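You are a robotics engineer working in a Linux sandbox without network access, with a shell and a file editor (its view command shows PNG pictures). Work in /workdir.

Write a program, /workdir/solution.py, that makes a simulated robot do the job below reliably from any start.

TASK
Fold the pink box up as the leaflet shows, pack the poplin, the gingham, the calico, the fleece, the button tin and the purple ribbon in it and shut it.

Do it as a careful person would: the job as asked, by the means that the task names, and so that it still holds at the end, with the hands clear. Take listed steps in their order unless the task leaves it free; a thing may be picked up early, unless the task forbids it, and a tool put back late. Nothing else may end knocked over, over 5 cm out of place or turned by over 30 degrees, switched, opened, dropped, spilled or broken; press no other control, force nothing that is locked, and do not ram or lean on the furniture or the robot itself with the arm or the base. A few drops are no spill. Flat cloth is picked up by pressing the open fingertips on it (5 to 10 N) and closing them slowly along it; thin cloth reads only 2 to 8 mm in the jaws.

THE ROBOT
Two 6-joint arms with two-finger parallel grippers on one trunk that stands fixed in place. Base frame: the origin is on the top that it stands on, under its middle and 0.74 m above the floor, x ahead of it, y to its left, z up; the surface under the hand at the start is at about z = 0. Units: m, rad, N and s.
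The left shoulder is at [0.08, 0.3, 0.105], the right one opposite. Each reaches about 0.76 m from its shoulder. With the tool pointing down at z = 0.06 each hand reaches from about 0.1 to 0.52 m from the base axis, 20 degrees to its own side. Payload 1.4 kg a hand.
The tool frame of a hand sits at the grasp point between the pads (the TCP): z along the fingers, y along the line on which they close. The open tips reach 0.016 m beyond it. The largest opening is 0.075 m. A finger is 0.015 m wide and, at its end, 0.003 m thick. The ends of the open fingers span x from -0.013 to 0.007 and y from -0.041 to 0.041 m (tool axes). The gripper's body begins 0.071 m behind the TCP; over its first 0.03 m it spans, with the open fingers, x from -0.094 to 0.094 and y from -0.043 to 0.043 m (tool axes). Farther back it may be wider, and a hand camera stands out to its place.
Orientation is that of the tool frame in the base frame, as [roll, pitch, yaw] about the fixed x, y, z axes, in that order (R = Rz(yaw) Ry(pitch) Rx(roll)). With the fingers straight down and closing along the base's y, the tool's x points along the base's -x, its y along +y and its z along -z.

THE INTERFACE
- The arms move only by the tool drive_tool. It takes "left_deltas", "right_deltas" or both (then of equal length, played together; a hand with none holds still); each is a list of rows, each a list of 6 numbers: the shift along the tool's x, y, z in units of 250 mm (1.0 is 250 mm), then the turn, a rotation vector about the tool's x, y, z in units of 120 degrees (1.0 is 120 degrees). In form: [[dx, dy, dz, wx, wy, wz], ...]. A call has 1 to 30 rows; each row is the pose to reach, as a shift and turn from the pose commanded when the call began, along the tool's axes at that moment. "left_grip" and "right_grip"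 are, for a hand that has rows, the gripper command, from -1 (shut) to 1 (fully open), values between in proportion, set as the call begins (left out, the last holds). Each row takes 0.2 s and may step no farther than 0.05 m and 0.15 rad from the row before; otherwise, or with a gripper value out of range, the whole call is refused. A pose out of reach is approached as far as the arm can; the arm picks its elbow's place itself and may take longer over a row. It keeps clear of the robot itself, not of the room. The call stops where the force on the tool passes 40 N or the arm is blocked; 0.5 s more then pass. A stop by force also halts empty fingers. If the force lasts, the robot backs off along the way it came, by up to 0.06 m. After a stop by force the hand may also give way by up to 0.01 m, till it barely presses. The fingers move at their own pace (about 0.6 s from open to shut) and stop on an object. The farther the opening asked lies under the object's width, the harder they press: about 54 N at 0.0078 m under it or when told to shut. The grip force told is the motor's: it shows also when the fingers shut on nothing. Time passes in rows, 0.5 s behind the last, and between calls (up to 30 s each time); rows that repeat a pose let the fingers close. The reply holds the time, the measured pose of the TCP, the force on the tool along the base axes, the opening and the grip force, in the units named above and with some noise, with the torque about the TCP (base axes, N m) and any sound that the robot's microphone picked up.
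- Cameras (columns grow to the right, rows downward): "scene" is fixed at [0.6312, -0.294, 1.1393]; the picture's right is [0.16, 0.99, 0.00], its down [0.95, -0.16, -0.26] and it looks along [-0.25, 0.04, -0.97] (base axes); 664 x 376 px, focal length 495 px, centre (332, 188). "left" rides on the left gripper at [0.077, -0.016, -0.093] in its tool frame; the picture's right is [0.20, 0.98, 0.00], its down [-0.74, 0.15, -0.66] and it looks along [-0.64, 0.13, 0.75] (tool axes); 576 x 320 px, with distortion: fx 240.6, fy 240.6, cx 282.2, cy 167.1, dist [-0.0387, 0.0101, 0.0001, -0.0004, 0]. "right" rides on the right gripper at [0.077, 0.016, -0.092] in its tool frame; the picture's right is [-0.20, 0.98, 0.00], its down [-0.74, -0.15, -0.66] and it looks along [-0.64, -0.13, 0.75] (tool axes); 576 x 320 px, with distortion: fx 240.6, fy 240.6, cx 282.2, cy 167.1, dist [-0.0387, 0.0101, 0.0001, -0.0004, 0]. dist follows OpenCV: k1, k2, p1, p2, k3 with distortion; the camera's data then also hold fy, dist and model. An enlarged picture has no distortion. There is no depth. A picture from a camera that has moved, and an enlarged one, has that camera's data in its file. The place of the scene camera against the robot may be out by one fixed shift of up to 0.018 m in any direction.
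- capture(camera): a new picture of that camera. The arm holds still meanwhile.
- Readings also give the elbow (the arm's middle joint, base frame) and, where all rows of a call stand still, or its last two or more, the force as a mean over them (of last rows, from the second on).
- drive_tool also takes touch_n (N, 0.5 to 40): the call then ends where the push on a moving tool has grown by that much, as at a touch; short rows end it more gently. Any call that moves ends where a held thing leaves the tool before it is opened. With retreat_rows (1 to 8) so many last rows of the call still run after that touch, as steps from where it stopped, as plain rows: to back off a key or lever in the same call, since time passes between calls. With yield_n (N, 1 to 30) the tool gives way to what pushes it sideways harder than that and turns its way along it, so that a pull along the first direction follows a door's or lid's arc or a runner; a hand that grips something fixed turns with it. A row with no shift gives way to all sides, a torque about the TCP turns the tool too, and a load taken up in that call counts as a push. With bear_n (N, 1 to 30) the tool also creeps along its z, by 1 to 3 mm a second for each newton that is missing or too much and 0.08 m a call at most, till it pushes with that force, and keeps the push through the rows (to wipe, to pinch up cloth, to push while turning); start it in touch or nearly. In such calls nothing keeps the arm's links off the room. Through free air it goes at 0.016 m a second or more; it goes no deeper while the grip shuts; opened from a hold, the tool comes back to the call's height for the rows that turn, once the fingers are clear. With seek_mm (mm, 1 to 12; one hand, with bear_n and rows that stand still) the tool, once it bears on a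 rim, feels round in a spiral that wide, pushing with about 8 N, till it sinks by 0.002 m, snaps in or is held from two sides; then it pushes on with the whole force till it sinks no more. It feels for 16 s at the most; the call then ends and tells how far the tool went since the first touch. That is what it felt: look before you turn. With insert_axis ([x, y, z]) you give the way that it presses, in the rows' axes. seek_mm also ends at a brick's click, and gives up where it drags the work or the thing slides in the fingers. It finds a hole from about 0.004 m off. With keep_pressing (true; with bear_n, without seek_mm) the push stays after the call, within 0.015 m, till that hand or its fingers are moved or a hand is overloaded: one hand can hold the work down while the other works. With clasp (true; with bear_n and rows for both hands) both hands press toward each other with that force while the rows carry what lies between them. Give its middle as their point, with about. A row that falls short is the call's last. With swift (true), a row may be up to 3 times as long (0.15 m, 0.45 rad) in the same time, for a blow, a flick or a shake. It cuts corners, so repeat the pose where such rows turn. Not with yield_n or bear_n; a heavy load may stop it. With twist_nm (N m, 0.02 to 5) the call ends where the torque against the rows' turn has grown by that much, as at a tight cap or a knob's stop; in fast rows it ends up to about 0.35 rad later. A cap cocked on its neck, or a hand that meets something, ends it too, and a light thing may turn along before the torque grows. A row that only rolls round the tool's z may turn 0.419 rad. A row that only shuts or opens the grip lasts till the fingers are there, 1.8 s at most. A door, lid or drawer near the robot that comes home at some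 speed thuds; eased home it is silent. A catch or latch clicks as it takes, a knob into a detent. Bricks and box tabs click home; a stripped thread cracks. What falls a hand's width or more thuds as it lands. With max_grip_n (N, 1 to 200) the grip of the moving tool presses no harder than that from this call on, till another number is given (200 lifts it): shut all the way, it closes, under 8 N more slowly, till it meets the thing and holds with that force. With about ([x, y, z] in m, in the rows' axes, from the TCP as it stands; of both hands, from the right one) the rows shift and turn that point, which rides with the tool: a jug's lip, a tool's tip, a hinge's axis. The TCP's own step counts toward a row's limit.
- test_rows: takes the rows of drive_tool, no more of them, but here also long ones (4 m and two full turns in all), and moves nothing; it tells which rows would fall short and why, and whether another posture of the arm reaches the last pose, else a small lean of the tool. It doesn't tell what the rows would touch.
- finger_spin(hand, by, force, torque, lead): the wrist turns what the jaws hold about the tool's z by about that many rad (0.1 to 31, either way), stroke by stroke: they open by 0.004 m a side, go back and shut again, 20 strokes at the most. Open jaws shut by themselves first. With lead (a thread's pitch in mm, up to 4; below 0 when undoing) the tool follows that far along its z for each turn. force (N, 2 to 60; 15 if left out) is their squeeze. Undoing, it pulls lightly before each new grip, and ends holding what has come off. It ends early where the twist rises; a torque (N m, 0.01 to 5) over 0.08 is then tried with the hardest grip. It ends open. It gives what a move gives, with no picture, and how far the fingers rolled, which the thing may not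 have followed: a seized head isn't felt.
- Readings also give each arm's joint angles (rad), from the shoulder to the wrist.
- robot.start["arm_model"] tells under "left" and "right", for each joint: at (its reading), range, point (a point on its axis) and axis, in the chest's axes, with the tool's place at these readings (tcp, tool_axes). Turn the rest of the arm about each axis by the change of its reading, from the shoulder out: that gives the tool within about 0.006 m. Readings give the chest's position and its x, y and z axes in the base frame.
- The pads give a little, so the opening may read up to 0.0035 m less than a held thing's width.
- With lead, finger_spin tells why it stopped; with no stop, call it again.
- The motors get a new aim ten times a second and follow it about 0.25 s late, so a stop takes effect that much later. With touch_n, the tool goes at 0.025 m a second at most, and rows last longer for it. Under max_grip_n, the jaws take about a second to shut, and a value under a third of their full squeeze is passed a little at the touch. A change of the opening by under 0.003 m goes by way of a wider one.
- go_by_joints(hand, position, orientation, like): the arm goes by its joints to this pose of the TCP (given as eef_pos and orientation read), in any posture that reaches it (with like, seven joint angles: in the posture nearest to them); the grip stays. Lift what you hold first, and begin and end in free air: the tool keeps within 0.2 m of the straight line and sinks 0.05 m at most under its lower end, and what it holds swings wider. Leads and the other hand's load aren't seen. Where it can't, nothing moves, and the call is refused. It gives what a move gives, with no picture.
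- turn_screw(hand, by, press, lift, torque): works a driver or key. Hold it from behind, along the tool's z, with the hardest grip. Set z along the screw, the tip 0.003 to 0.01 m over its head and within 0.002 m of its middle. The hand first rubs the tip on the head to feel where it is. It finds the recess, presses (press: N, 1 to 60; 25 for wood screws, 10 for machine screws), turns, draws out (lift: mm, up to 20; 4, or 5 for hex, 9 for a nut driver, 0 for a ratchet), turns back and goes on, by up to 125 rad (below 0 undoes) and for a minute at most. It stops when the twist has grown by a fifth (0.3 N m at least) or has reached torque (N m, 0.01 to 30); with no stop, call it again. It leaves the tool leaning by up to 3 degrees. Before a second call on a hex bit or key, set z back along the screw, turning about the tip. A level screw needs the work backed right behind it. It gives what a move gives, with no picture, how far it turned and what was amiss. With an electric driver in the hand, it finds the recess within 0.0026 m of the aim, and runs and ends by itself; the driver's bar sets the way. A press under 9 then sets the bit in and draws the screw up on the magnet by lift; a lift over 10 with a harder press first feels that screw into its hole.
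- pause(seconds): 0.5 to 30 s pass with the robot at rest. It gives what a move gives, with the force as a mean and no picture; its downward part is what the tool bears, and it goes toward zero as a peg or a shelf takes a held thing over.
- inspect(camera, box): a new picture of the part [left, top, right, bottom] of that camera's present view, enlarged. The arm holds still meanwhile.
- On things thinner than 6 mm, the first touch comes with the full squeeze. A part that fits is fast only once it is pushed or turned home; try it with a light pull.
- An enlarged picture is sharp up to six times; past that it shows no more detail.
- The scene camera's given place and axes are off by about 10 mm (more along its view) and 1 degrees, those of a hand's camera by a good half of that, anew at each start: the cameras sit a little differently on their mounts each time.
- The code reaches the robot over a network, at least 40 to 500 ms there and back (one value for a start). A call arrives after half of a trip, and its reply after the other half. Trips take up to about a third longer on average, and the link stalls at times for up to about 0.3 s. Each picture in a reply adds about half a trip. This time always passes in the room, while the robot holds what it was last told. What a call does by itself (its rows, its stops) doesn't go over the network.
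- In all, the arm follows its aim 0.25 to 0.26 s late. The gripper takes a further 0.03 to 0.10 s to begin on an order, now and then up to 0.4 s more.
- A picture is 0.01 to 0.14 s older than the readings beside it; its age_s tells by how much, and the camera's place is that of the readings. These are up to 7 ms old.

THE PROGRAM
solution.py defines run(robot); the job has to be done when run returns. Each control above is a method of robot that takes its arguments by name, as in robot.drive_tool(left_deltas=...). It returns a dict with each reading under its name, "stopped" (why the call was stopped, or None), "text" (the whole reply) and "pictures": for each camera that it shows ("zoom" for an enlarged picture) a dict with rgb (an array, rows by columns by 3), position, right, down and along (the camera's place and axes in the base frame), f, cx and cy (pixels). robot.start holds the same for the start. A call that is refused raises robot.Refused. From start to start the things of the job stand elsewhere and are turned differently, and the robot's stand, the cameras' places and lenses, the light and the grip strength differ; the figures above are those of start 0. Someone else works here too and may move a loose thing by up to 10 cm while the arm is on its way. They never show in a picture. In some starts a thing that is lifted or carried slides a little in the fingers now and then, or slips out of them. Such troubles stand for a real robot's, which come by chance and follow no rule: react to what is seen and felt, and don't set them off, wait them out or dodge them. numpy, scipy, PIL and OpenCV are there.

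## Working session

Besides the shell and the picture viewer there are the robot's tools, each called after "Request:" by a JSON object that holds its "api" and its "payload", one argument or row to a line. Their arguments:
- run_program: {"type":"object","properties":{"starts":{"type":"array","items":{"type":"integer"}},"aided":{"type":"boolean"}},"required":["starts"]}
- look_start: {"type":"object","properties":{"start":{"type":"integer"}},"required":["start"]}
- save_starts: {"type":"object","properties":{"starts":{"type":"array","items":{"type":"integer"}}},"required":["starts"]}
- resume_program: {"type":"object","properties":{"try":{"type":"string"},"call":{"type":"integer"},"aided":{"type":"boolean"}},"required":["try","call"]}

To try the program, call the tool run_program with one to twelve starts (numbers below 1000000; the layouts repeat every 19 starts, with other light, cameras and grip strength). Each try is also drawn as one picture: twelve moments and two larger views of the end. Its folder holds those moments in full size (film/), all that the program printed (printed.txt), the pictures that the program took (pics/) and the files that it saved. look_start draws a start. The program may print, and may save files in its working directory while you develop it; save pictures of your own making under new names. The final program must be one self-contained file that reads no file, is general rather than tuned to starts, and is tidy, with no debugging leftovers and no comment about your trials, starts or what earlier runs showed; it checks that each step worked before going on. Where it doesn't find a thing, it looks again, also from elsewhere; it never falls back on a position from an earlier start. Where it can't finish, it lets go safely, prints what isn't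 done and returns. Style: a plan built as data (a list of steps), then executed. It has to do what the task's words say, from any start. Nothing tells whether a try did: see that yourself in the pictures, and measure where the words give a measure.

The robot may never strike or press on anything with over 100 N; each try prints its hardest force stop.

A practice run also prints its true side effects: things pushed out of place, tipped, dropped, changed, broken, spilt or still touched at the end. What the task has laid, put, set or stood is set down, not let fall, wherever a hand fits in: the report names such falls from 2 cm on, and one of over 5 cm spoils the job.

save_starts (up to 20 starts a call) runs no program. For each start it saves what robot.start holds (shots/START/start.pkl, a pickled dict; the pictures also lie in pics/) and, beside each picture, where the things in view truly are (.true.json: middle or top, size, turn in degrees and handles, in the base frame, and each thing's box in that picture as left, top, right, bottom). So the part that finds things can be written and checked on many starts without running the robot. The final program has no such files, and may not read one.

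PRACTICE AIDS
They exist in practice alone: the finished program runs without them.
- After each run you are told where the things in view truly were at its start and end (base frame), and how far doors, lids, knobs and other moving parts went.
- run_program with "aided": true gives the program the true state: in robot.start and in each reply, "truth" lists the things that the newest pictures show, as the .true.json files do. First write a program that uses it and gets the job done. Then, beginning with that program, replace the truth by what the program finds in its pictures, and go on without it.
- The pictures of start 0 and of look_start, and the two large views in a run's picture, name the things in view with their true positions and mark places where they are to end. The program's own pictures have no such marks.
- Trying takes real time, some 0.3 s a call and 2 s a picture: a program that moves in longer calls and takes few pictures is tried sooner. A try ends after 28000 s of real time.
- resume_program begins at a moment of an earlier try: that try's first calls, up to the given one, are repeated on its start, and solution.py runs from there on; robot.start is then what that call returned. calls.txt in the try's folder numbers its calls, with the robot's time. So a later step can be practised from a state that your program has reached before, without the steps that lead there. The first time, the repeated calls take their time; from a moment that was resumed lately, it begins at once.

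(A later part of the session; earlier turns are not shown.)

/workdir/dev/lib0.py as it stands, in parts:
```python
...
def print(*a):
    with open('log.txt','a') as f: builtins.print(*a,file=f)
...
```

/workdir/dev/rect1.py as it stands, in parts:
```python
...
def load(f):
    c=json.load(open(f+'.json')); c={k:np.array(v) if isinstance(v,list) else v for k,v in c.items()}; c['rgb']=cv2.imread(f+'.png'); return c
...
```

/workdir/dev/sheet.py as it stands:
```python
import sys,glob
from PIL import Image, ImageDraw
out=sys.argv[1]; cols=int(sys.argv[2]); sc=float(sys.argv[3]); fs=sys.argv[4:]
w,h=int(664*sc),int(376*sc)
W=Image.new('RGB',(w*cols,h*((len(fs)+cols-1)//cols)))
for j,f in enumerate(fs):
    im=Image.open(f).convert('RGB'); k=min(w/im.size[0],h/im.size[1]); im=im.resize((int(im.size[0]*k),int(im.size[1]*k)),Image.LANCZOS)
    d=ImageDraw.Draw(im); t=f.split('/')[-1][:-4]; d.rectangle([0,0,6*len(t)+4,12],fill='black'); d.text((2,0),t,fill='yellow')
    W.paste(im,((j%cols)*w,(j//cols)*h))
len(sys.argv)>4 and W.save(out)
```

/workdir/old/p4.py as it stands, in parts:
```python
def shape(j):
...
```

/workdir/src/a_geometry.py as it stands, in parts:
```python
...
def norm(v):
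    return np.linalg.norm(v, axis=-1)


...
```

```bash
cd /workdir && for s in 45 48 50 39; do echo "#### $s"; awk '/^== 8/{p=1} /^== 10/{p=0} p' runs/086_start$s/log.txt | grep -v '^STOP.*left the tool\|  way\|FAILED.*slipped\| pinch ' | sed 's/ \(LBE\|RBE\)-\?[0-9]*//g' | cut -c1-170 | head -26; done
```

```text
#### 45
== 8 fold the front wall up call 393 t 742.9
  chk 397 0.90 d1/0.1 E[355 -402 -172.0] | T[366 -397 -171.0 0] LS87 RS86 LFE90 RFE90 FW51
   . 403 grip r tip (-1 -95 36) lag (-1 -1 1) F (0 -0 0) gap 22.2 T[369 -398 -171.0 0] LS87 RS86 LFE90 RFE89 FW50 WT40
 fit 408 0.90 d3/0.2 E[358 -402 -171.9] WT39 | T[369 -398 -171.0 0] LS87 RS86 LFE90 RFE89 FW50 WT40
== 9 bend the front wall over call 409 t 770.6
  chk 413 0.85 d2/0.2 E[358 -404 -171.7] | T[369 -398 -171.0 0] LS87 RS86 LFE90 RFE89 FW50 WT40
   . 414 follow r tip (-2 -121 88) lag (0 -1 4) F (-0 -0 2) gap 49.9 T[369 -398 -171.0 0] LS87 RS86 LFE90 RFE89 FW48 WT42
   . 415 follow r tip (-2 -113 87) lag (1 -7 10) F (1 -2 2) gap 49.8 T[369 -398 -171.0 0] LS87 RS86 LFE90 RFE89 FW47 WT52 IW3
   . 416 follow r tip (-2 -98 81) lag (2 -9 12) F (1 -0 4) gap 49.7 T[369 -398 -171.0 0] LS87 RS86 LFE90 RFE89 FW47 WT70 IW7
   . 417 follow r tip (-2 -77 76) lag (2 -10 12) F (2 -1 4) gap 49.8 T[369 -398 -171.0 0] LS87 RS86 LFE90 RFE89 FW63 WT76 IW8
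   . 418 follow r tip (-2 -62 62) lag (0 -4 6) F (-1 1 4) gap 49.9 T[369 -398 -171.0 0] LS87 RS86 LFE90 RFE89 FW84 WT79 IW8
   . 419 follow r tip (-3 -62 51) lag (-2 -1 6) F (1 -1 2) gap 49.9 T[369 -398 -171.0 0] LS88 RS88 LFE90 RFE91 FW86 WT85 IW9
   . 420 follow r tip (-3 -63 36) lag (-4 3 7) F (-2 -0 4) gap 50.0 T[369 -398 -171.0 0] LS90 RS90 LFE91 RFE92 FW88 WT96 IW9
   . 421 follow r tip (-3 -64 31) lag (-6 6 12) F (-1 2 5) gap 50.2 T[369 -398 -171.0 0] LS90 RS90 LFE91 RFE92 FW88 WT98 IW14
   . 422 follow r tip (-2 -59 24) lag (-4 2 14) F (0 0 6) gap 40.1 T[368 -395 -171.0 0] LS90 RS90 LFE91 RFE92 FW89 WT98 IW24
   . 423 follow r tip (-2 -58 14) lag (-4 2 11) F (-0 0 5) gap 39.5 T[367 -392 -171.0 0] LS90 RS90 LFE90 RFE90 FW88 WT98 IW26
   . 424 follow r tip (-1 -57 13) lag (0 0 0) F (-1 0 0) gap 30.4 T[367 -397 -171.0 0] LS90 RS90 LFE89 RFE89 FW88 WT97 IW46
   . 425 follow r tip (-2 -57 18) lag (0 0 0) F (-0 0 -0) gap 20.5 T[368 -403 -172.0 0] LS89 RS89 LFE89 RFE89 FW88 WT84 IW72
   . 426 follow r tip (-2 -59 17) lag (-2 6 5) F (0 1 2) gap 16.3 T[368 -403 -172.0 0] LS89 RS89 LFE89 RFE89 FW88 WT85 IW79
   . 427 follow r tip (-2 -62 16) lag (-2 6 4) F (-0 0 3) gap 9.8 T[368 -403 -171.0 0] LS89 RS89 LFE90 RFE90 FW90 WT70 IW108
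   . 428 grip r tip (-2 -62 16) lag (-2 6 4) F (-0 1 2) gap 9.8 T[368 -403 -171.0 0] LS89 RS89 LFE90 RFE90 FW90 WT70 IW108
   . 429 roll r tip (-2 -63 13) lag (-7 9 26) F (-0 1 17) gap 9.4 T[368 -403 -171.0 0] LS89 RS89 LFE90 RFE90 FW90 WT70 IW108
   . 430 grip r tip (2 -67 2) lag (-4 5 15) F (1 1 10) gap 20.4 T[368 -403 -171.0 0] LS89 RS89 LFE90 RFE90 FW90 WT70 IW108
   . 431 roll r tip (1 -69 13) lag (1 -1 -2) F (-1 0 -1) gap 20.3 T[367 -391 -171.0 1] LS89 RS89 LFE89 RFE89 FW88 WT71 IW91
   . 432 grip r tip (0 -70 15) lag (0 -1 -1) F (0 0 0) gap 13.7 T[368 -393 -172.0 0] LS89 RS89 LFE90 RFE90 FW89 WT73 IW97
FAILED 432 roll the front wall does not lie round the ears
#### 48
== 8 fold the front wall up call 339 t 635.1
  chk 343 0.90 d1/0.2 E[358 -400 -171.5] | T[362 -400 -171.0 0] LS88 RS87 LFE89 RFE89 FW51
   . 349 grip r tip (0 -95 35) lag (0 -1 0) F (-1 0 0) gap 22.2 T[361 -403 -171.0 0] LS88 RS87 LFE89 RFE89 FW48 WT42
 fit 354 0.90 d1/0.4 E[357 -400 -172.0] WT34 | T[361 -403 -171.0 0] LS88 RS87 LFE89 RFE89 FW48 WT42
== 9 bend the front wall over call 355 t 662.0
  chk 359 0.74 d6/0.2 E[358 -407 -171.8] | T[361 -403 -171.0 0] LS88 RS87 LFE89 RFE89 FW48 WT42
   . 360 follow r tip (-2 -126 84) lag (0 -1 1) F (-1 0 0) gap 49.9 T[361 -403 -171.0 0] LS88 RS87 LFE89 RFE89 FW48 WT42
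   . 361 follow r tip (-2 -113 84) lag (1 -6 7) F (1 -2 2) gap 49.8 T[361 -403 -171.0 0] LS88 RS87 LFE89 RFE89 FW49 WT52 IW3
   . 362 follow r tip (-2 -97 79) lag (2 -8 10) F (1 -1 3) gap 49.8 T[361 -403 -171.0 0] LS88 RS87 LFE89 RFE89 FW52 WT67 IW6
   . 363 follow r tip (-2 -76 75) lag (2 -9 11) F (1 -2 3) gap 49.8 T[361 -403 -171.0 0] LS88 RS87 LFE89 RFE89 FW68 WT71 IW6
   . 364 follow r tip (-3 -64 64) lag (-0 -5 7) F (-1 0 3) gap 49.8 T[361 -403 -171.0 0] LS88 RS87 LFE89 RFE89 FW86 WT74 IW6
   . 365 follow r tip (-3 -63 53) lag (-2 -2 8) F (-2 1 4) gap 49.9 T[361 -403 -171.0 0] LS88 RS88 LFE90 RFE90 FW88 WT81 IW8
   . 366 follow r tip (-3 -64 38) lag (-5 3 8) F (-1 1 6) gap 49.9 T[361 -403 -171.0 0] LS90 RS90 LFE92 RFE93 FW91 WT94 IW9
   . 367 follow r tip (-3 -65 32) lag (-7 6 12) F (-1 0 6) gap 49.9 T[361 -403 -171.0 0] LS90 RS90 LFE92 RFE93 FW91 WT98 IW13
   . 368 follow r tip (-2 -60 27) lag (-6 2 16) F (-1 -1 9) gap 40.0 T[361 -402 -171.0 0] LS90 RS90 LFE92 RFE92 FW91 WT98 IW22
   . 369 follow r tip (-2 -56 16) lag (-5 5 13) F (-1 0 6) gap 37.9 T[361 -401 -171.0 0] LS90 RS90 LFE92 RFE92 FW91 WT98 IW34
   . 370 follow r tip (-3 -56 16) lag (-4 4 7) F (-0 -0 3) gap 27.8 T[360 -402 -171.0 0] LS90 RS90 LFE91 RFE91 FW91 WT98 IW42
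   . 371 follow r tip (-3 -53 20) lag (0 0 0) F (-1 1 0) gap 31.2 T[360 -406 -172.0 0] LS90 RS90 LFE89 RFE89 FW86 WT84 IW54
   . 372 follow r tip (-4 -57 19) lag (-4 8 6) F (-0 1 5) gap 16.2 T[361 -409 -172.0 0] LS90 RS90 LFE89 RFE89 FW88 WT90 IW71
   . 373 follow r tip (-5 -58 19) lag (-5 9 7) F (0 0 4) gap 14.4 T[361 -408 -173.0 0] LS90 RS90 LFE89 RFE89 FW88 WT83 IW81
   . 374 grip r tip (-5 -58 19) lag (-5 9 7) F (-0 1 5) gap 15.0 T[361 -408 -173.0 0] LS90 RS90 LFE89 RFE89 FW88 WT83 IW82
FAILED 374 roll the front wall does not lie round the ears
   . 375 let_go r tip (-4 -58 20) lag (0 0 1) F (0 0 1) gap 34.9 T[360 -401 -173.0 0] LS90 RS90 LFE89 RFE89 FW84 WT78 IW58
   . 376 let_go r tip (1 -61 65) lag (1 -1 -4) F (3 -0 -1) gap 35.2 T[355 -394 -173.0 9] LS90 RS90 LFE89 RFE89 FW81 WT73 IW56 BW2
 fit 380 0.70 d9/1.7 E[351 -394 -173.8] FW66 | T[355 -402 -173.0 0] LS89 RS89 LFE89 RFE89 FW52 WT56 IW43
  chk 384 0.74 d0/0.1 E[350 -394 -173.7] | T[355 -402 -173.0 0] LS89 RS89 LFE89 RFE89 FW46 WT67 IW48
#### 50
== 8 fold the front wall up call 300 t 553.3
  chk 304 0.82 d1/0.1 E[354 -398 -172.2] | T[353 -392 -174.0 0] LS88 RS87 LFE89 RFE89 FW51
   . 310 grip r tip (-1 -95 35) lag (-1 -0 0) F (-1 0 0) gap 22.3 T[355 -393 -173.0 0] LS88 RS87 LFE89 RFE89 FW50 WT40
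 fit 315 0.87 d3/0.2 E[356 -401 -172.0] WT36 | T[355 -393 -173.0 0] LS88 RS87 LFE89 RFE89 FW50 WT40
== 9 bend the front wall over call 316 t 580.8
  chk 320 0.80 d3/0.6 E[354 -404 -171.4] | T[355 -393 -173.0 0] LS88 RS87 LFE89 RFE89 FW50 WT40
   . 321 follow r tip (-2 -125 87) lag (-1 -1 3) F (-1 0 2) gap 50.0 T[355 -393 -173.0 0] LS88 RS87 LFE89 RFE89 FW48 WT41
   . 322 follow r tip (-2 -114 86) lag (0 -6 8) F (-1 -0 4) gap 49.8 T[355 -393 -173.0 0] LS88 RS87 LFE89 RFE89 FW48 WT53 IW3
   . 323 follow r tip (-3 -99 81) lag (0 -9 11) F (0 -1 4) gap 49.8 T[355 -393 -173.0 0] LS88 RS87 LFE89 RFE89 FW50 WT68 IW6
   . 324 follow r tip (-3 -77 76) lag (1 -9 11) F (2 -2 3) gap 49.8 T[355 -393 -173.0 0] LS88 RS87 LFE89 RFE89 FW67 WT72 IW7
   . 325 follow r tip (-3 -63 64) lag (-1 -4 7) F (0 -0 3) gap 49.8 T[355 -393 -173.0 0] LS88 RS87 LFE89 RFE89 FW85 WT75 IW7
   . 326 follow r tip (-3 -62 52) lag (-4 0 6) F (-1 0 3) gap 50.0 T[355 -393 -173.0 0] LS88 RS88 LFE89 RFE91 FW88 WT82 IW8
   . 327 follow r tip (-3 -64 37) lag (-7 3 6) F (0 1 5) gap 50.0 T[355 -393 -173.0 0] LS90 RS90 LFE90 RFE92 FW89 WT94 IW9
   . 328 follow r tip (-3 -66 30) lag (-8 5 10) F (-1 0 6) gap 50.2 T[355 -393 -173.0 0] LS90 RS90 LFE90 RFE92 FW89 WT98 IW14
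   . 329 follow r tip (-2 -60 25) lag (-7 2 14) F (-0 -0 6) gap 40.1 T[354 -390 -173.0 0] LS90 RS90 LFE90 RFE91 FW90 WT98 IW21
   . 330 follow r tip (-2 -60 11) lag (0 0 0) F (-0 -1 1) gap 38.9 T[353 -389 -173.0 0] LS90 RS90 LFE89 RFE89 FW87 WT93 IW35
   . 331 follow r tip (1 -61 9) lag (0 0 0) F (-0 -0 -2) gap 27.1 T[351 -392 -173.0 2] LS90 RS90 LFE89 RFE89 FW87 WT80 IW72
   . 332 follow r tip (1 -62 10) lag (0 0 0) F (3 -0 -0) gap 23.7 T[351 -393 -173.0 2] LS90 RS90 LFE89 RFE89 FW88 WT83 IW75
   . 333 follow r tip (1 -63 12) lag (0 0 0) F (0 1 -0) gap 14.7 T[352 -396 -173.0 1] LS90 RS90 LFE90 RFE90 FW89 WT72 IW98
   . 334 follow r tip (0 -66 12) lag (0 0 0) F (-0 -0 -1) gap 9.0 T[352 -395 -173.0 0] LS90 RS90 LFE90 RFE90 FW90 WT70 IW110
   . 335 grip r tip (0 -66 12) lag (-0 -0 0) F (0 -0 0) gap 8.6 T[352 -395 -173.0 0] LS90 RS90 LFE90 RFE90 FW90 WT71 IW110
   . 336 roll r tip (2 -68 7) lag (-9 5 18) F (-0 1 13) gap 8.6 T[351 -395 -173.0 0] LS90 RS90 LFE90 RFE90 FW90 WT71 IW109
   . 337 grip r tip (3 -69 1) lag (-8 4 12) F (-0 0 9) gap 19.7 T[351 -394 -173.0 0] LS90 RS90 LFE90 RFE90 FW90 WT75 IW104
   . 338 roll r tip (2 -68 14) lag (2 0 -1) F (-2 0 0) gap 19.5 T[351 -394 -173.0 0] LS90 RS90 LFE90 RFE90 FW90 WT75 IW103
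   . 339 grip r tip (2 -68 15) lag (2 -0 -1) F (0 -0 -0) gap 8.8 T[351 -393 -173.0 0] LS90 RS90 LFE90 RFE90 FW90 WT76 IW104
   . 340 roll r tip (2 -69 13) lag (-9 4 24) F (-1 0 17) gap 8.8 T[351 -393 -173.0 0] LS90 RS90 LFE90 RFE90 FW90 WT77 IW104
#### 39
== 8 fold the front wall up call 310 t 628.6
  chk 314 0.85 d1/0.0 E[354 -398 -174.6] | T[361 -401 -173.0 0] LS88 RS87 LFE90 RFE89 FW51
   . 320 grip r tip (-1 -95 35) lag (-1 -0 -0) F (-1 0 0) gap 22.0 T[362 -402 -174.0 0] LS88 RS87 LFE90 RFE89 FW51 WT39
 fit 325 0.88 d1/0.2 E[355 -398 -174.7] WT34 | T[362 -402 -174.0 0] LS88 RS87 LFE90 RFE89 FW51 WT39
== 9 bend the front wall over call 326 t 658.2
  chk 330 0.83 d1/0.1 E[356 -397 -174.6] | T[362 -402 -174.0 0] LS88 RS87 LFE90 RFE89 FW51 WT39
   . 331 follow r tip (-1 -124 85) lag (0 0 1) F (1 0 0) gap 49.8 T[362 -402 -174.0 0] LS88 RS87 LFE90 RFE89 FW51 WT39
   . 332 follow r tip (-2 -112 84) lag (1 -5 7) F (1 -1 3) gap 49.8 T[362 -402 -174.0 0] LS88 RS87 LFE90 RFE89 FW52 WT51 IW3
   . 333 follow r tip (-2 -97 80) lag (1 -8 10) F (1 -1 3) gap 49.8 T[362 -402 -174.0 0] LS88 RS87 LFE89 RFE89 FW56 WT64 IW6
   . 334 follow r tip (-2 -77 75) lag (2 -10 11) F (2 -2 4) gap 49.8 T[362 -402 -174.0 0] LS88 RS87 LFE89 RFE89 FW72 WT66 IW6
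   . 335 follow r tip (-2 -65 65) lag (-1 -6 8) F (-0 0 3) gap 49.8 T[362 -402 -174.0 0] LS88 RS87 LFE89 RFE89 FW88 WT69 IW6
   . 336 follow r tip (-3 -64 54) lag (-3 -2 8) F (-2 1 4) gap 49.8 T[362 -402 -174.0 0] LS88 RS88 LFE90 RFE93 FW91 WT77 IW8
   . 337 follow r tip (-3 -66 40) lag (-6 0 10) F (-1 0 5) gap 50.2 T[362 -402 -174.0 0] LS89 RS89 LFE90 RFE93 FW91 WT90 IW9
   . 338 follow r tip (-2 -67 31) lag (-7 3 12) F (-2 0 9) gap 49.8 T[362 -402 -174.0 0] LS90 RS90 LFE90 RFE92 FW91 WT98 IW14
   . 339 follow r tip (-1 -59 23) lag (-6 3 13) F (-1 -0 7) gap 39.9 T[362 -399 -173.0 0] LS90 RS90 LFE90 RFE91 FW91 WT98 IW22
   . 340 follow r tip (-1 -58 12) lag (-4 3 8) F (-1 -0 5) gap 38.4 T[361 -396 -174.0 0] LS90 RS90 LFE90 RFE91 FW91 WT98 IW29
   . 341 follow r tip (0 -60 9) lag (0 0 0) F (-1 0 0) gap 27.0 T[360 -400 -174.0 1] LS90 RS90 LFE89 RFE89 FW88 WT98 IW54
   . 342 follow r tip (0 -60 11) lag (0 0 0) F (0 -0 1) gap 20.9 T[360 -404 -174.0 2] LS90 RS90 LFE89 RFE89 FW88 WT89 IW72
   . 343 follow r tip (-0 -62 13) lag (-0 3 1) F (0 -1 1) gap 16.7 T[360 -404 -174.0 2] LS90 RS90 LFE89 RFE89 FW88 WT80 IW86 BW2
   . 344 follow r tip (2 -64 12) lag (0 0 0) F (3 -1 -0) gap 13.3 T[359 -402 -174.0 1] LS90 RS90 LFE90 RFE90 FW89 WT71 IW102
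   . 345 grip r tip (1 -65 11) lag (-0 -1 -0) F (0 0 -0) gap 9.1 T[360 -404 -174.0 0] LS90 RS90 LFE90 RFE90 FW90 WT76 IW105
NOTE 346 heard: click, click
   . 346 roll r tip (2 -67 4) lag (-8 5 17) F (0 1 9) gap 9.1 T[359 -403 -174.0 0] LS90 RS90 LFE90 RFE90 FW90 WT81 IW100
   . 347 grip r tip (3 -67 1) lag (-8 4 14) F (0 0 8) gap 20.1 T[359 -403 -174.0 0] LS90 RS90 LFE90 RFE90 FW89 WT81 IW98
   . 348 roll r tip (1 -68 14) lag (1 1 -2) F (-3 0 0) gap 20.1 T[359 -403 -174.0 0] LS90 RS90 LFE90 RFE90 FW89 WT81 IW98
   . 349 roll r tip (1 -69 58) lag (1 -0 -3) F (0 0 -1) gap 20.1 T[359 -403 -174.0 0] LS90 RS90 LFE90 RFE90 FW89 WT81 IW98
```

```bash
cd /workdir && for s in 45 ; do echo "#### $s"; awk '/^FAILED 432/{p=1} p' runs/086_start$s/log.txt | grep -v '^STOP.*left the tool\|  way\|FAILED.*slipped\| pinch ' | sed 's/ \(LBE\|RBE\|LS\|RS\|LFE\|RFE\)-\?[0-9]*//g' | cut -c1-170 | head -24; done; echo; awk '/^== 9/{p=1} /^== 11/{p=0} p' runs/086_start27/log.txt | grep -v '^STOP.*left the tool\|  way\|FAILED.*slipped\| pinch ' | sed 's/ \(LBE\|RBE\|LS\|RS\|LFE\|RFE\)-\?[0-9]*//g' | cut -c1-170 | tail -22;  awk '/^STOP 341/{p=1} /^== 11/{p=0} p' runs/086_start50/log.txt | grep -v '^STOP.*left the tool\|  way\|FAILED.*slipped\| pinch ' | sed 's/ \(LBE\|RBE\|LS\|RS\|LFE\|RFE\)-\?[0-9]*//g' | cut -c1-170; sed -n '369,373p' runs/086_start48/calls.txt | cut -c1-400
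```

```text
#### 45
FAILED 432 roll the front wall does not lie round the ears
   . 433 let_go r tip (0 -70 15) lag (-0 -0 -0) F (-1 0 0) gap 33.8 T[367 -387 -172.0 0] FW84 WT67 IW74
   . 434 let_go r tip (4 -71 63) lag (-0 -2 -2) F (1 -1 -2) gap 34.4 T[363 -381 -172.0 9] FW82 WT61 IW74
 fit 438 0.64 d21/1.0 E[354 -382 -172.9] FW71 | T[363 -387 -172.0 0] FW52 WT56 IW63
 fit 438 0.64 d21/1.0 E[354 -382 -172.9] FW71 | T[363 -387 -172.0 0] FW52 WT56 IW63
 fit 438 0.91 d10/0.8 E[354 -393 -172.7] FW54 | T[363 -387 -172.0 0] FW52 WT56 IW63
 fit 438 0.85 d8/0.9 E[355 -392 -172.8] FW54 | T[363 -387 -172.0 0] FW52 WT56 IW63
 fit 438 0.91 d3/0.8 E[354 -393 -172.7] FW54 | T[363 -387 -172.0 0] FW52 WT56 IW63
  chk 442 0.88 d1/0.2 E[353 -393 -172.5] | T[363 -387 -172.0 0] FW52 WT56 IW63
   . 443 follow r tip (-1 -91 57) lag (-1 -0 3) F (-0 -0 1) gap 50.4 T[363 -387 -172.0 0] FW52 WT56 IW63
   . 444 follow r tip (-0 -83 53) lag (0 -6 5) F (1 -1 2) gap 50.2 T[363 -388 -172.0 0] FW58 WT59 IW64
   . 445 follow r tip (-1 -81 48) lag (-1 -14 16) F (0 -1 8) gap 50.0 T[363 -388 -172.0 0] FW61 WT59 IW64
   . 446 follow r tip (-1 -82 42) lag (-3 -12 23) F (-0 -3 14) gap 50.0 T[363 -388 -172.0 0] FW61 WT59 IW65
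   . 447 follow r tip (-1 -76 40) lag (-3 -15 30) F (-0 -4 19) gap 39.6 T[363 -388 -172.0 0] FW62 WT56 IW68
   . 448 follow r tip (-1 -73 39) lag (-2 -13 36) F (1 -3 21) gap 37.8 T[363 -388 -172.0 0] FW66 WT55 IW69
   . 449 follow r tip (-1 -69 39) lag (-1 -9 29) F (1 -3 19) gap 29.0 T[363 -388 -172.0 0] FW66 WT53 IW71
   . 450 follow r tip (-2 -69 40) lag (-2 -7 28) F (3 -2 16) gap 21.4 T[365 -391 -172.0 0] FW66 WT57 IW66
   . 451 follow r tip (-3 -71 41) lag (-4 -5 28) F (1 -1 18) gap 15.4 T[365 -392 -172.0 0] FW65 WT61 IW62
   . 452 follow r tip (-4 -72 41) lag (-5 -5 28) F (0 -0 18) gap 8.9 T[367 -395 -172.0 1] FW62 WT66 IW56
   . 453 grip r tip (-2 -72 15) lag (-2 -4 3) F (0 -2 9) gap 0.0 T[370 -422 -170.0 0] FW41 WT56 IW60
FAILED 453 roll the front wall does not lie round the ears
   . 454 let_go r tip (-0 -74 14) lag (1 -2 -1) F (0 -0 -0) gap 20.0 T[371 -430 -170.0 0] FW42 WT56 IW60
   . 455 let_go r tip (3 -73 61) lag (0 -1 -3) F (-0 0 -0) gap 20.0 T[371 -430 -170.0 0] FW42 WT56 IW60
 fit 459 0.61 d32/1.4 E[360 -424 -171.3] FW64 | T[371 -430 -170.0 0] FW42 WT56 IW60

   . 446 follow r tip (0 -67 11) lag (0 0 0) F (-1 0 0) gap 12.9 T[355 -408 -174.0 0] FW89 WT76 IW102
   . 447 grip r tip (0 -68 12) lag (-0 -0 0) F (-0 -0 -0) gap 9.0 T[355 -409 -174.0 0] FW90 WT78 IW102
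   . 448 roll r tip (-0 -68 10) lag (-10 3 22) F (1 0 15) gap 9.0 T[355 -409 -174.0 0] FW90 WT78 IW102
   . 449 grip r tip (2 -69 2) lag (-8 3 14) F (-1 -0 11) gap 19.8 T[355 -409 -174.0 0] FW89 WT78 IW100
   . 450 roll r tip (1 -69 13) lag (1 -0 -2) F (-1 0 -0) gap 19.8 T[355 -409 -174.0 0] FW89 WT78 IW100
   . 451 grip r tip (1 -69 13) lag (1 -1 -2) F (0 0 -0) gap 9.0 T[355 -408 -174.0 0] FW90 WT79 IW101
   . 452 roll r tip (2 -69 12) lag (-9 2 24) F (-1 0 15) gap 9.0 T[355 -408 -174.0 0] FW90 WT80 IW100
   . 453 grip r tip (5 -70 2) lag (-5 2 14) F (1 -0 10) gap 20.1 T[355 -408 -174.0 0] FW89 WT80 IW99
   . 454 roll r tip (1 -68 14) lag (1 -0 -2) F (-2 0 0) gap 20.1 T[355 -408 -174.0 0] FW89 WT80 IW99
NOTE 455 heard: click, click
   . 455 grip r tip (-0 -69 15) lag (-0 -1 -1) F (-1 0 -0) gap 9.0 T[355 -408 -174.0 0] FW90 WT81 IW100
   . 456 roll r tip (0 -69 13) lag (-10 3 25) F (-0 -0 17) gap 9.0 T[355 -408 -174.0 0] FW90 WT81 IW100
   . 457 grip r tip (3 -69 2) lag (-7 2 14) F (-1 -0 11) gap 19.8 T[355 -408 -174.0 0] FW89 WT81 IW98
   . 458 roll r tip (1 -68 15) lag (1 -0 -1) F (-0 0 -0) gap 20.1 T[355 -408 -174.0 0] FW89 WT81 IW98
   . 459 roll r tip (0 -69 59) lag (0 -0 -2) F (-0 -1 -1) gap 20.1 T[355 -408 -174.0 0] FW89 WT81 IW98
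 fit 463 0.80 d0/0.0 E[359 -404 -173.3] | T[355 -408 -174.0 0] FW89 WT81 IW98
== 10 roll the front wall in call 464 t 918.2
  chk 468 0.88 d1/0.0 E[358 -404 -173.3] | T[355 -408 -174.0 0] FW89 WT81 IW98
   . 469 settle r tip (-0 -69 72) lag (-0 -0 0) F (0 0 -0) gap 75.0 T[355 -408 -174.0 0] FW89 WT81 IW98
   . 470 seat_wall r tip (0 -67 39) lag (-25 -6 33) F (0 -0 20) gap 75.0 T[355 -408 -174.0 0] FW89 WT88 IW91
   . 472 seat_wall r tip (-1 -68 69) lag (-1 1 -3) F (1 0 -1) gap 75.0 T[355 -408 -174.0 0] FW89 WT89 IW90
 fit 476 0.82 d1/0.2 E[359 -403 -173.0] | T[355 -408 -174.0 0] FW89 WT89 IW90
STOP 341 stopped in row 1 (right hand): the force on the tool passed its limit at 40 N (the readings are from after the stop); the commanded pose is now the me
FAILED 341 move_together a move was cut short (stopped in row 1 (right hand): the force on the tool passed its limit at 40 N (the readings are from after the stop); the c
   . 341 grip r tip (7 -69 3) lag (0 0 0) F (-1 0 13) gap 19.9 T[351 -393 -173.0 0] FW89 WT77 IW102
   . 342 let_go r tip (7 -69 2) lag (-0 -0 -0) F (0 -0 0) gap 39.9 T[351 -393 -173.0 0] FW89 WT77 IW102
   . 343 let_go r tip (12 -70 49) lag (2 -1 -4) F (-0 -0 -1) gap 39.9 T[351 -393 -173.0 0] FW89 WT77 IW102
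 fit 348 0.89 d3/0.3 E[353 -402 -172.3] FW87 | T[351 -393 -173.0 0] FW89 WT77 IW102
  chk 352 0.87 d1/0.4 E[353 -403 -171.9] | T[351 -393 -173.0 0] FW89 WT77 IW102
   . 353 follow r tip (-1 -68 15) lag (-1 0 -0) F (-0 0 -0) gap 29.6 T[351 -393 -173.0 0] FW89 WT77 IW102
   . 354 grip r tip (-0 -68 14) lag (-0 0 -2) F (0 -0 0) gap 9.0 T[351 -394 -173.0 0] FW90 WT78 IW102
   . 355 roll r tip (-0 -69 12) lag (-11 4 23) F (1 0 16) gap 9.0 T[351 -394 -173.0 0] FW90 WT79 IW102
   . 356 grip r tip (3 -69 1) lag (-8 4 12) F (-1 0 11) gap 19.9 T[351 -394 -173.0 0] FW89 WT78 IW100
   . 357 roll r tip (3 -68 11) lag (3 0 -5) F (0 0 -2) gap 19.9 T[351 -394 -173.0 0] FW89 WT78 IW100
   . 358 grip r tip (1 -69 13) lag (1 -0 -2) F (-0 0 -0) gap 9.0 T[351 -394 -173.0 0] FW90 WT79 IW101
   . 359 roll r tip (1 -69 10) lag (-10 4 21) F (1 0 16) gap 9.0 T[351 -394 -173.0 0] FW90 WT80 IW100
   . 360 grip r tip (5 -70 1) lag (-6 4 12) F (1 -0 10) gap 19.9 T[351 -394 -173.0 0] FW89 WT80 IW99
   . 361 roll r tip (4 -69 11) lag (4 -0 -4) F (-1 -0 -0) gap 19.9 T[351 -394 -173.0 0] FW89 WT80 IW99
NOTE 362 heard: click, click
   . 362 grip r tip (2 -69 13) lag (2 -1 -3) F (0 0 -0) gap 9.2 T[351 -393 -174.0 0] FW90 WT80 IW100
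   . 363 roll r tip (1 -70 7) lag (-10 3 18) F (0 1 12) gap 9.2 T[351 -394 -174.0 0] FW90 WT81 IW100
   . 364 grip r tip (3 -71 1) lag (-8 2 12) F (-1 0 11) gap 20.2 T[351 -394 -174.0 0] FW89 WT80 IW98
   . 365 roll r tip (3 -71 10) lag (3 -2 -5) F (2 -0 -1) gap 20.2 T[351 -394 -174.0 0] FW89 WT80 IW98
   . 366 roll r tip (1 -69 57) lag (1 -1 -3) F (1 -1 -0) gap 20.2 T[351 -394 -174.0 0] FW89 WT80 IW98
 fit 370 0.85 d1/0.2 E[353 -402 -172.5] | T[351 -394 -174.0 0] FW89 WT80 IW98
== 10 roll the front wall in call 371 t 665.7
  chk 375 0.82 d2/0.6 E[350 -402 -171.8] | T[351 -394 -174.0 0] FW89 WT80 IW98
   . 376 settle r tip (-0 -69 72) lag (-0 0 -0) F (1 -1 1) gap 74.5 T[351 -394 -174.0 0] FW89 WT80 IW98
   . 377 seat_wall r tip (1 -66 38) lag (-25 -2 31) F (2 -0 19) gap 74.3 T[351 -394 -174.0 0] FW90 WT89 IW90
   . 379 seat_wall r tip (-1 -69 69) lag (-1 -0 -3) F (2 -1 -2) gap 74.5 T[351 -394 -174.0 0] FW89 WT89 IW90
 fit 383 0.88 d1/0.1 E[353 -401 -172.4] | T[351 -394 -174.0 0] FW89 WT89 IW90
369 680.9 s drive_tool
370 681.8 s drive_tool
371 682.9 s drive_tool
372 684.5 s drive_tool
373 685.5 s drive_tool
```

```bash
cd /workdir && awk '/^== 14/{p=1} p' runs/086_start39/log.txt | grep 'fit\|chk' | cut -c1-190 | head -4; awk '/^== 0/{p=1} p' runs/086_start49/log.txt | grep 'fit\|chk' | cut -c1-190 | tail -9 | head -6; head -12 runs/086_start43/log.txt | cut -c1-200; python3 dev/sheet.py /tmp/s.png 2 1 runs/086_start39/fit_0461_[01].jpg runs/086_start49/fit_0156_[01].jpg $(ls runs/086_start43/fit_*_0.jpg | head -2)
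```

```text
  chk 450 0.94 d1/0.1 E[417 -306 138.3] | T[422 -308 139.0 0] LBE88 RBE88 BW36
 fit 461 0.92 d3/0.5 E[417 -303 138.7] BW36 FL112 | T[422 -305 140.0 0] RS89 RFE90 WT88 RBE88 BW37 FL89
 fit 465 0.90 d0/0.0 E[417 -303 138.7] BW36 | T[422 -305 140.0 0] RS89 RFE90 WT88 RBE88 BW37 FL89
 fit 469 0.90 d0/0.0 E[417 -303 138.7] BW36 | T[422 -305 140.0 0] RS89 RFE90 WT88 RBE88 BW37 FL89
  chk 129 0.83 d2/0.2 E[527 -327 89.6] | T[534 -319 91.0 0]
 fit 140 0.69 d3/0.7 E[531 -325 90.5] LS70 | T[536 -318 91.0 0] LS66
  chk 145 0.81 d1/0.1 E[530 -325 90.4] | T[536 -318 91.0 0]
 fit 156 0.75 d2/0.5 E[532 -327 90.0] RS110 | T[538 -319 91.0 0] LS66 RS66
 fit 160 0.74 d1/0.0 E[532 -327 90.0] | T[538 -319 91.0 0] LS66 RS66
 fit 164 0.74 d0/0.0 E[532 -327 90.0] | T[538 -319 91.0 0] LS66 RS66
 fit 3 0.76 d5/0.2 E[285 -283 73.8] | T[337 -270 71.0 0]
 fit 43 0.69 d23/1.2 E[307 -289 72.6] | T[337 -270 71.0 0]
FAILED 43 calibrate the blank has been moved
 fit 44 0.74 d5/0.4 E[284 -283 73.6] | T[337 -270 71.0 0]
 fit 84 0.70 d23/1.1 E[307 -289 72.6] | T[337 -270 71.0 0]
FAILED 84 calibrate the blank has been moved
 fit 85 0.75 d5/0.3 E[285 -283 73.7] | T[337 -270 71.0 0]
 fit 125 0.70 d23/1.2 E[307 -289 72.6] | T[337 -270 71.0 0]
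FAILED 125 calibrate the blank has been moved
 fit 126 0.72 d5/0.3 E[285 -283 73.7] | T[337 -270 71.0 0]
 fit 166 0.69 d23/1.1 E[307 -289 72.6] | T[337 -270 71.0 0]
FAILED 166 calibrate the blank has been moved
```

View /tmp/s.png

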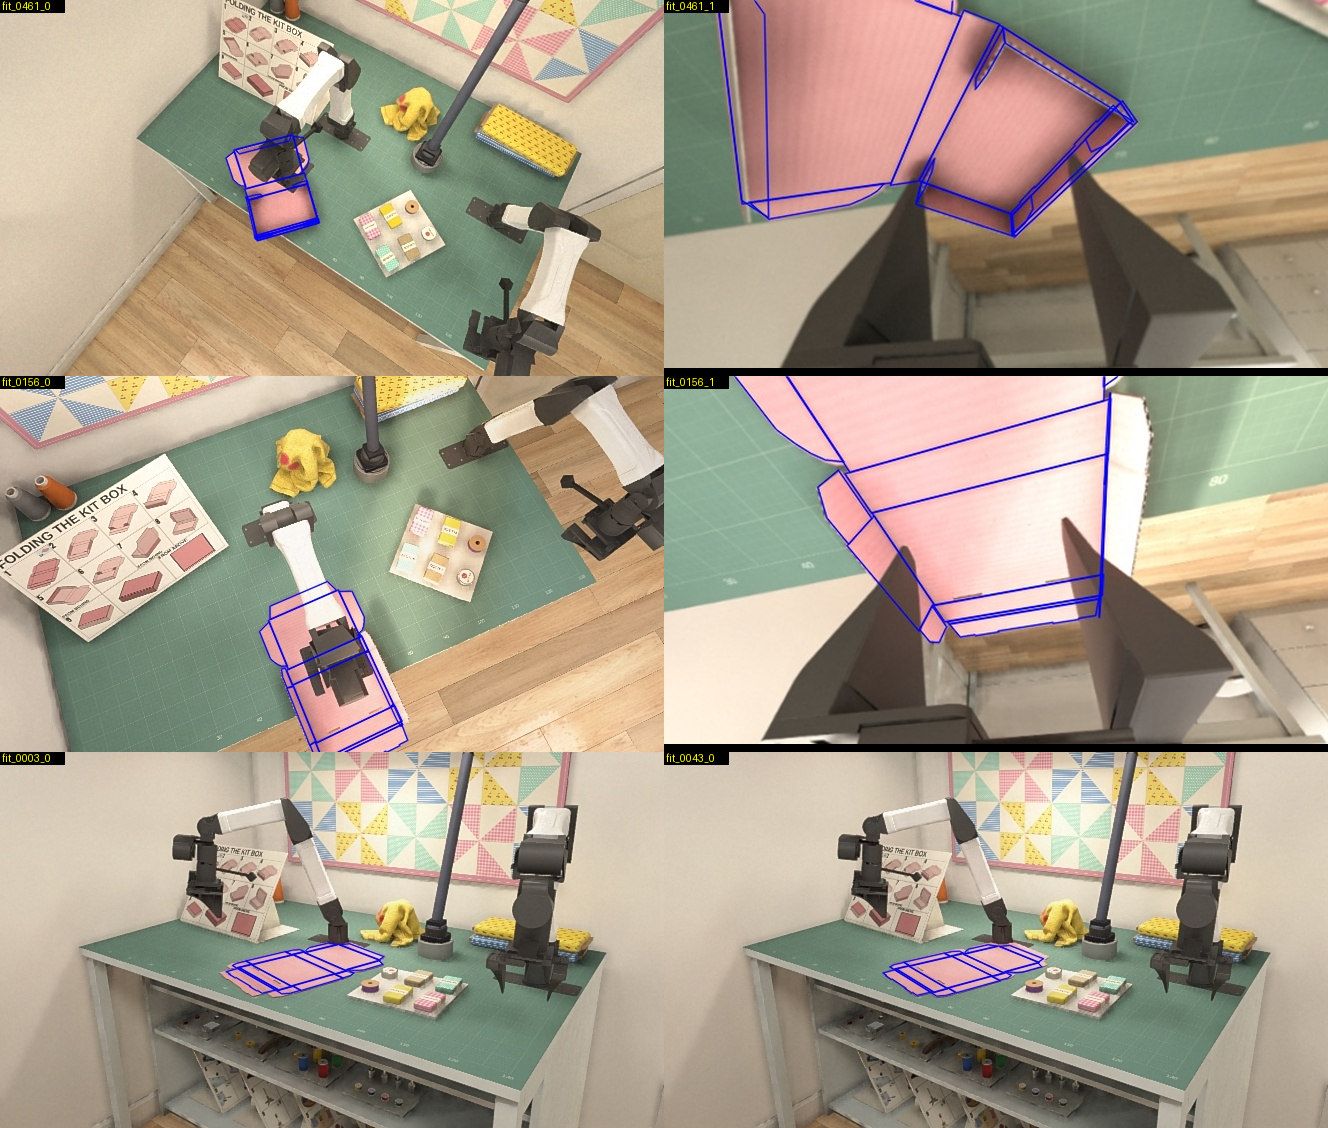

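Request:
{"api": "save_starts", "payload": {
  "starts": [38,39,40,41,42,43,44,45,46,47,48,49,50,51,52,53,54,55,56,57]
}}

```text
shots/38: start.pkl, pics/000_scene.true.json, pics/000_right.true.json, pics/000_left.true.json
shots/39: start.pkl, pics/000_scene.true.json, pics/000_right.true.json, pics/000_left.true.json
shots/40: start.pkl, pics/000_scene.true.json, pics/000_right.true.json, pics/000_left.true.json
shots/41: start.pkl, pics/000_scene.true.json, pics/000_right.true.json, pics/000_left.true.json
shots/42: start.pkl, pics/000_scene.true.json, pics/000_right.true.json, pics/000_left.true.json
shots/43: start.pkl, pics/000_scene.true.json, pics/000_right.true.json, pics/000_left.true.json
shots/44: start.pkl, pics/000_scene.true.json, pics/000_right.true.json, pics/000_left.true.json
shots/45: start.pkl, pics/000_scene.true.json, pics/000_right.true.json, pics/000_left.true.json
shots/46: start.pkl, pics/000_scene.true.json, pics/000_right.true.json, pics/000_left.true.json
shots/47: start.pkl, pics/000_scene.true.json, pics/000_right.true.json, pics/000_left.true.json
shots/48: start.pkl, pics/000_scene.true.json, pics/000_right.true.json, pics/000_left.true.json
shots/49: start.pkl, pics/000_scene.true.json, pics/000_right.true.json, pics/000_left.true.json
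shots/50: start.pkl, pics/000_scene.true.json, pics/000_right.true.json, pics/000_left.true.json
shots/51: start.pkl, pics/000_scene.true.json, pics/000_right.true.json, pics/000_left.true.json
shots/52: start.pkl, pics/000_scene.true.json, pics/000_right.true.json, pics/000_left.true.json
shots/53: start.pkl, pics/000_scene.true.json, pics/000_right.true.json, pics/000_left.true.json
shots/54: start.pkl, pics/000_scene.true.json, pics/000_right.true.json, pics/000_left.true.json
shots/55: start.pkl, pics/000_scene.true.json, pics/000_right.true.json, pics/000_left.true.json
shots/56: start.pkl, pics/000_scene.true.json, pics/000_right.true.json, pics/000_left.true.json
shots/57: start.pkl, pics/000_scene.true.json, pics/000_right.true.json, pics/000_left.true.json
```

Request:
{"api": "save_starts", "payload": {
  "starts": [58,59,60,61,62,63,64,65,66,67,68,69,70,71,72,73,74,75,76,77]
}}

```text
shots/58: start.pkl, pics/000_scene.true.json, pics/000_right.true.json, pics/000_left.true.json
shots/59: start.pkl, pics/000_scene.true.json, pics/000_right.true.json, pics/000_left.true.json
shots/60: start.pkl, pics/000_scene.true.json, pics/000_right.true.json, pics/000_left.true.json
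shots/61: start.pkl, pics/000_scene.true.json, pics/000_right.true.json, pics/000_left.true.json
shots/62: start.pkl, pics/000_scene.true.json, pics/000_right.true.json, pics/000_left.true.json
shots/63: start.pkl, pics/000_scene.true.json, pics/000_right.true.json, pics/000_left.true.json
shots/64: start.pkl, pics/000_scene.true.json, pics/000_right.true.json, pics/000_left.true.json
shots/65: start.pkl, pics/000_scene.true.json, pics/000_right.true.json, pics/000_left.true.json
shots/66: start.pkl, pics/000_scene.true.json, pics/000_right.true.json, pics/000_left.true.json
shots/67: start.pkl, pics/000_scene.true.json, pics/000_right.true.json, pics/000_left.true.json
shots/68: start.pkl, pics/000_scene.true.json, pics/000_right.true.json, pics/000_left.true.json
shots/69: start.pkl, pics/000_scene.true.json, pics/000_right.true.json, pics/000_left.true.json
shots/70: start.pkl, pics/000_scene.true.json, pics/000_right.true.json, pics/000_left.true.json
shots/71: start.pkl, pics/000_scene.true.json, pics/000_right.true.json, pics/000_left.true.json
shots/72: start.pkl, pics/000_scene.true.json, pics/000_right.true.json, pics/000_left.true.json
shots/73: start.pkl, pics/000_scene.true.json, pics/000_right.true.json, pics/000_left.true.json
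shots/74: start.pkl, pics/000_scene.true.json, pics/000_right.true.json, pics/000_left.true.json
shots/75: start.pkl, pics/000_scene.true.json, pics/000_right.true.json, pics/000_left.true.json
shots/76: start.pkl, pics/000_scene.true.json, pics/000_right.true.json, pics/000_left.true.json
shots/77: start.pkl, pics/000_scene.true.json, pics/000_right.true.json, pics/000_left.true.json
```

Request:
{"api": "save_starts", "payload": {
  "starts": [78,79,80,81,82,83,84,85,86,87,88,89,90,91,92,93,94,95,96,97]
}}

```text
shots/78: start.pkl, pics/000_scene.true.json, pics/000_right.true.json, pics/000_left.true.json
shots/79: start.pkl, pics/000_scene.true.json, pics/000_right.true.json, pics/000_left.true.json
shots/80: start.pkl, pics/000_scene.true.json, pics/000_right.true.json, pics/000_left.true.json
shots/81: start.pkl, pics/000_scene.true.json, pics/000_right.true.json, pics/000_left.true.json
shots/82: start.pkl, pics/000_scene.true.json, pics/000_right.true.json, pics/000_left.true.json
shots/83: start.pkl, pics/000_scene.true.json, pics/000_right.true.json, pics/000_left.true.json
shots/84: start.pkl, pics/000_scene.true.json, pics/000_right.true.json, pics/000_left.true.json
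shots/85: start.pkl, pics/000_scene.true.json, pics/000_right.true.json, pics/000_left.true.json
shots/86: start.pkl, pics/000_scene.true.json, pics/000_right.true.json, pics/000_left.true.json
shots/87: start.pkl, pics/000_scene.true.json, pics/000_right.true.json, pics/000_left.true.json
shots/88: start.pkl, pics/000_scene.true.json, pics/000_right.true.json, pics/000_left.true.json
shots/89: start.pkl, pics/000_scene.true.json, pics/000_right.true.json, pics/000_left.true.json
shots/90: start.pkl, pics/000_scene.true.json, pics/000_right.true.json, pics/000_left.true.json
shots/91: start.pkl, pics/000_scene.true.json, pics/000_right.true.json, pics/000_left.true.json
shots/92: start.pkl, pics/000_scene.true.json, pics/000_right.true.json, pics/000_left.true.json
shots/93: start.pkl, pics/000_scene.true.json, pics/000_right.true.json, pics/000_left.true.json
shots/94: start.pkl, pics/000_scene.true.json, pics/000_right.true.json, pics/000_left.true.json
shots/95: start.pkl, pics/000_scene.true.json, pics/000_right.true.json, pics/000_left.true.json
shots/96: start.pkl, pics/000_scene.true.json, pics/000_right.true.json, pics/000_left.true.json
shots/97: start.pkl, pics/000_scene.true.json, pics/000_right.true.json, pics/000_left.true.json
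```

```bash
cd /workdir && cat > dev/t6.py <<'EOF'
import pickle,numpy as np
o=[]
for s in range(98):
    d=pickle.load(open(f'/workdir/shots/{s}/start.pkl','rb')); p=d['pictures']['scene']; r=d['pictures']['right']
    v=np.array(p['position'])-(.32,-.1,0)
    o.append((np.degrees(np.arcsin(v[2]/np.linalg.norm(v))),s,np.round(p['position'],2),p['f'],p['rgb'].shape[:2],r['f']))
o.sort(key=lambda t:t[0])
print(' '.join('%d:%.0f'%(t[1],t[0]) for t in o))
for t in o[:14]+o[20::15]: print('%.0f'%t[0],*t[1:])
print(min(t[3] for t in o),max(t[3] for t in o),min(t[5] for t in o),max(t[5] for t in o))
open('/tmp/low.txt','w').write(' '.join(f'shots/{t[1]}/pics/000_scene.png' for t in o[:12]))
EOF
python3 dev/t6.py; python3 dev/sheet.py /tmp/s.png 3 0.8 $(cat /tmp/low.txt)
```

```text
41:16 90:19 62:19 71:20 92:20 43:23 54:37 79:39 75:39 52:41 55:41 23:41 58:42 76:42 91:44 10:45 5:46 38:46 81:46 14:47 78:48 26:48 18:49 34:50 24:50 2:51 93:51 97:53 74:55 60:56 17:57 33:57 53:58 80:59 42:60 8:63 16:64 69:65 12:66 59:67 3:67 96:67 72:67 36:68 40:68 11:68 27:68 20:68 21:69 15:69 22:69 87:69 65:69 64:70 32:70 50:70 86:70 89:70 35:70 31:70 6:70 25:70 57:71 73:71 48:71 85:71 56:71 19:71 4:71 83:71 37:71 61:71 13:71 70:71 45:72 0:72 49:72 1:72 51:72 95:73 67:73 63:73 46:73 68:73 29:73 77:74 7:74 84:74 47:74 88:74 9:74 28:75 94:75 39:75 30:75 82:77 44:77 66:77
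16 41 [1.73 0.8  0.48] 516.5 (376, 664) 240.6
19 90 [1.67 0.83 0.55] 516.5 (376, 664) 240.6
19 62 [1.55 0.93 0.55] 516.5 (376, 664) 240.6
20 71 [2.24 0.8  0.76] 516.5 (376, 664) 240.6
20 92 [1.16 1.22 0.56] 516.5 (376, 664) 240.6
23 43 [1.32 0.59 0.51] 516.5 (376, 664) 240.6
37 54 [1.03 0.69 0.8 ] 516.5 (376, 664) 240.6
39 79 [0.93 0.42 0.66] 516.5 (376, 664) 240.6
39 75 [ 0.99 -0.66  0.72] 447.0 (376, 664) 240.6
41 52 [1.84 0.77 1.5 ] 516.5 (376, 664) 240.6
41 55 [1.31 0.83 1.17] 516.5 (376, 664) 240.6
41 23 [0.86 0.45 0.67] 501.6 (376, 664) 240.6
42 58 [0.85 0.42 0.68] 516.5 (376, 664) 240.6
42 76 [0.87 0.46 0.71] 489.1 (376, 664) 240.6
48 78 [1.34 0.65 1.39] 516.5 (376, 664) 240.6
63 8 [ 0.53 -0.63  1.12] 389.0 (376, 664) 240.6
69 22 [ 0.85 -0.26  1.45] 516.5 (376, 664) 240.6
71 85 [ 0.69 -0.2   1.1 ] 516.5 (376, 664) 240.6
73 67 [ 0.67 -0.15  1.15] 495.2 (376, 664) 240.6
77 82 [ 0.58 -0.18  1.19] 490.2 (376, 664) 240.6
270.2 516.5 240.6 240.6
```

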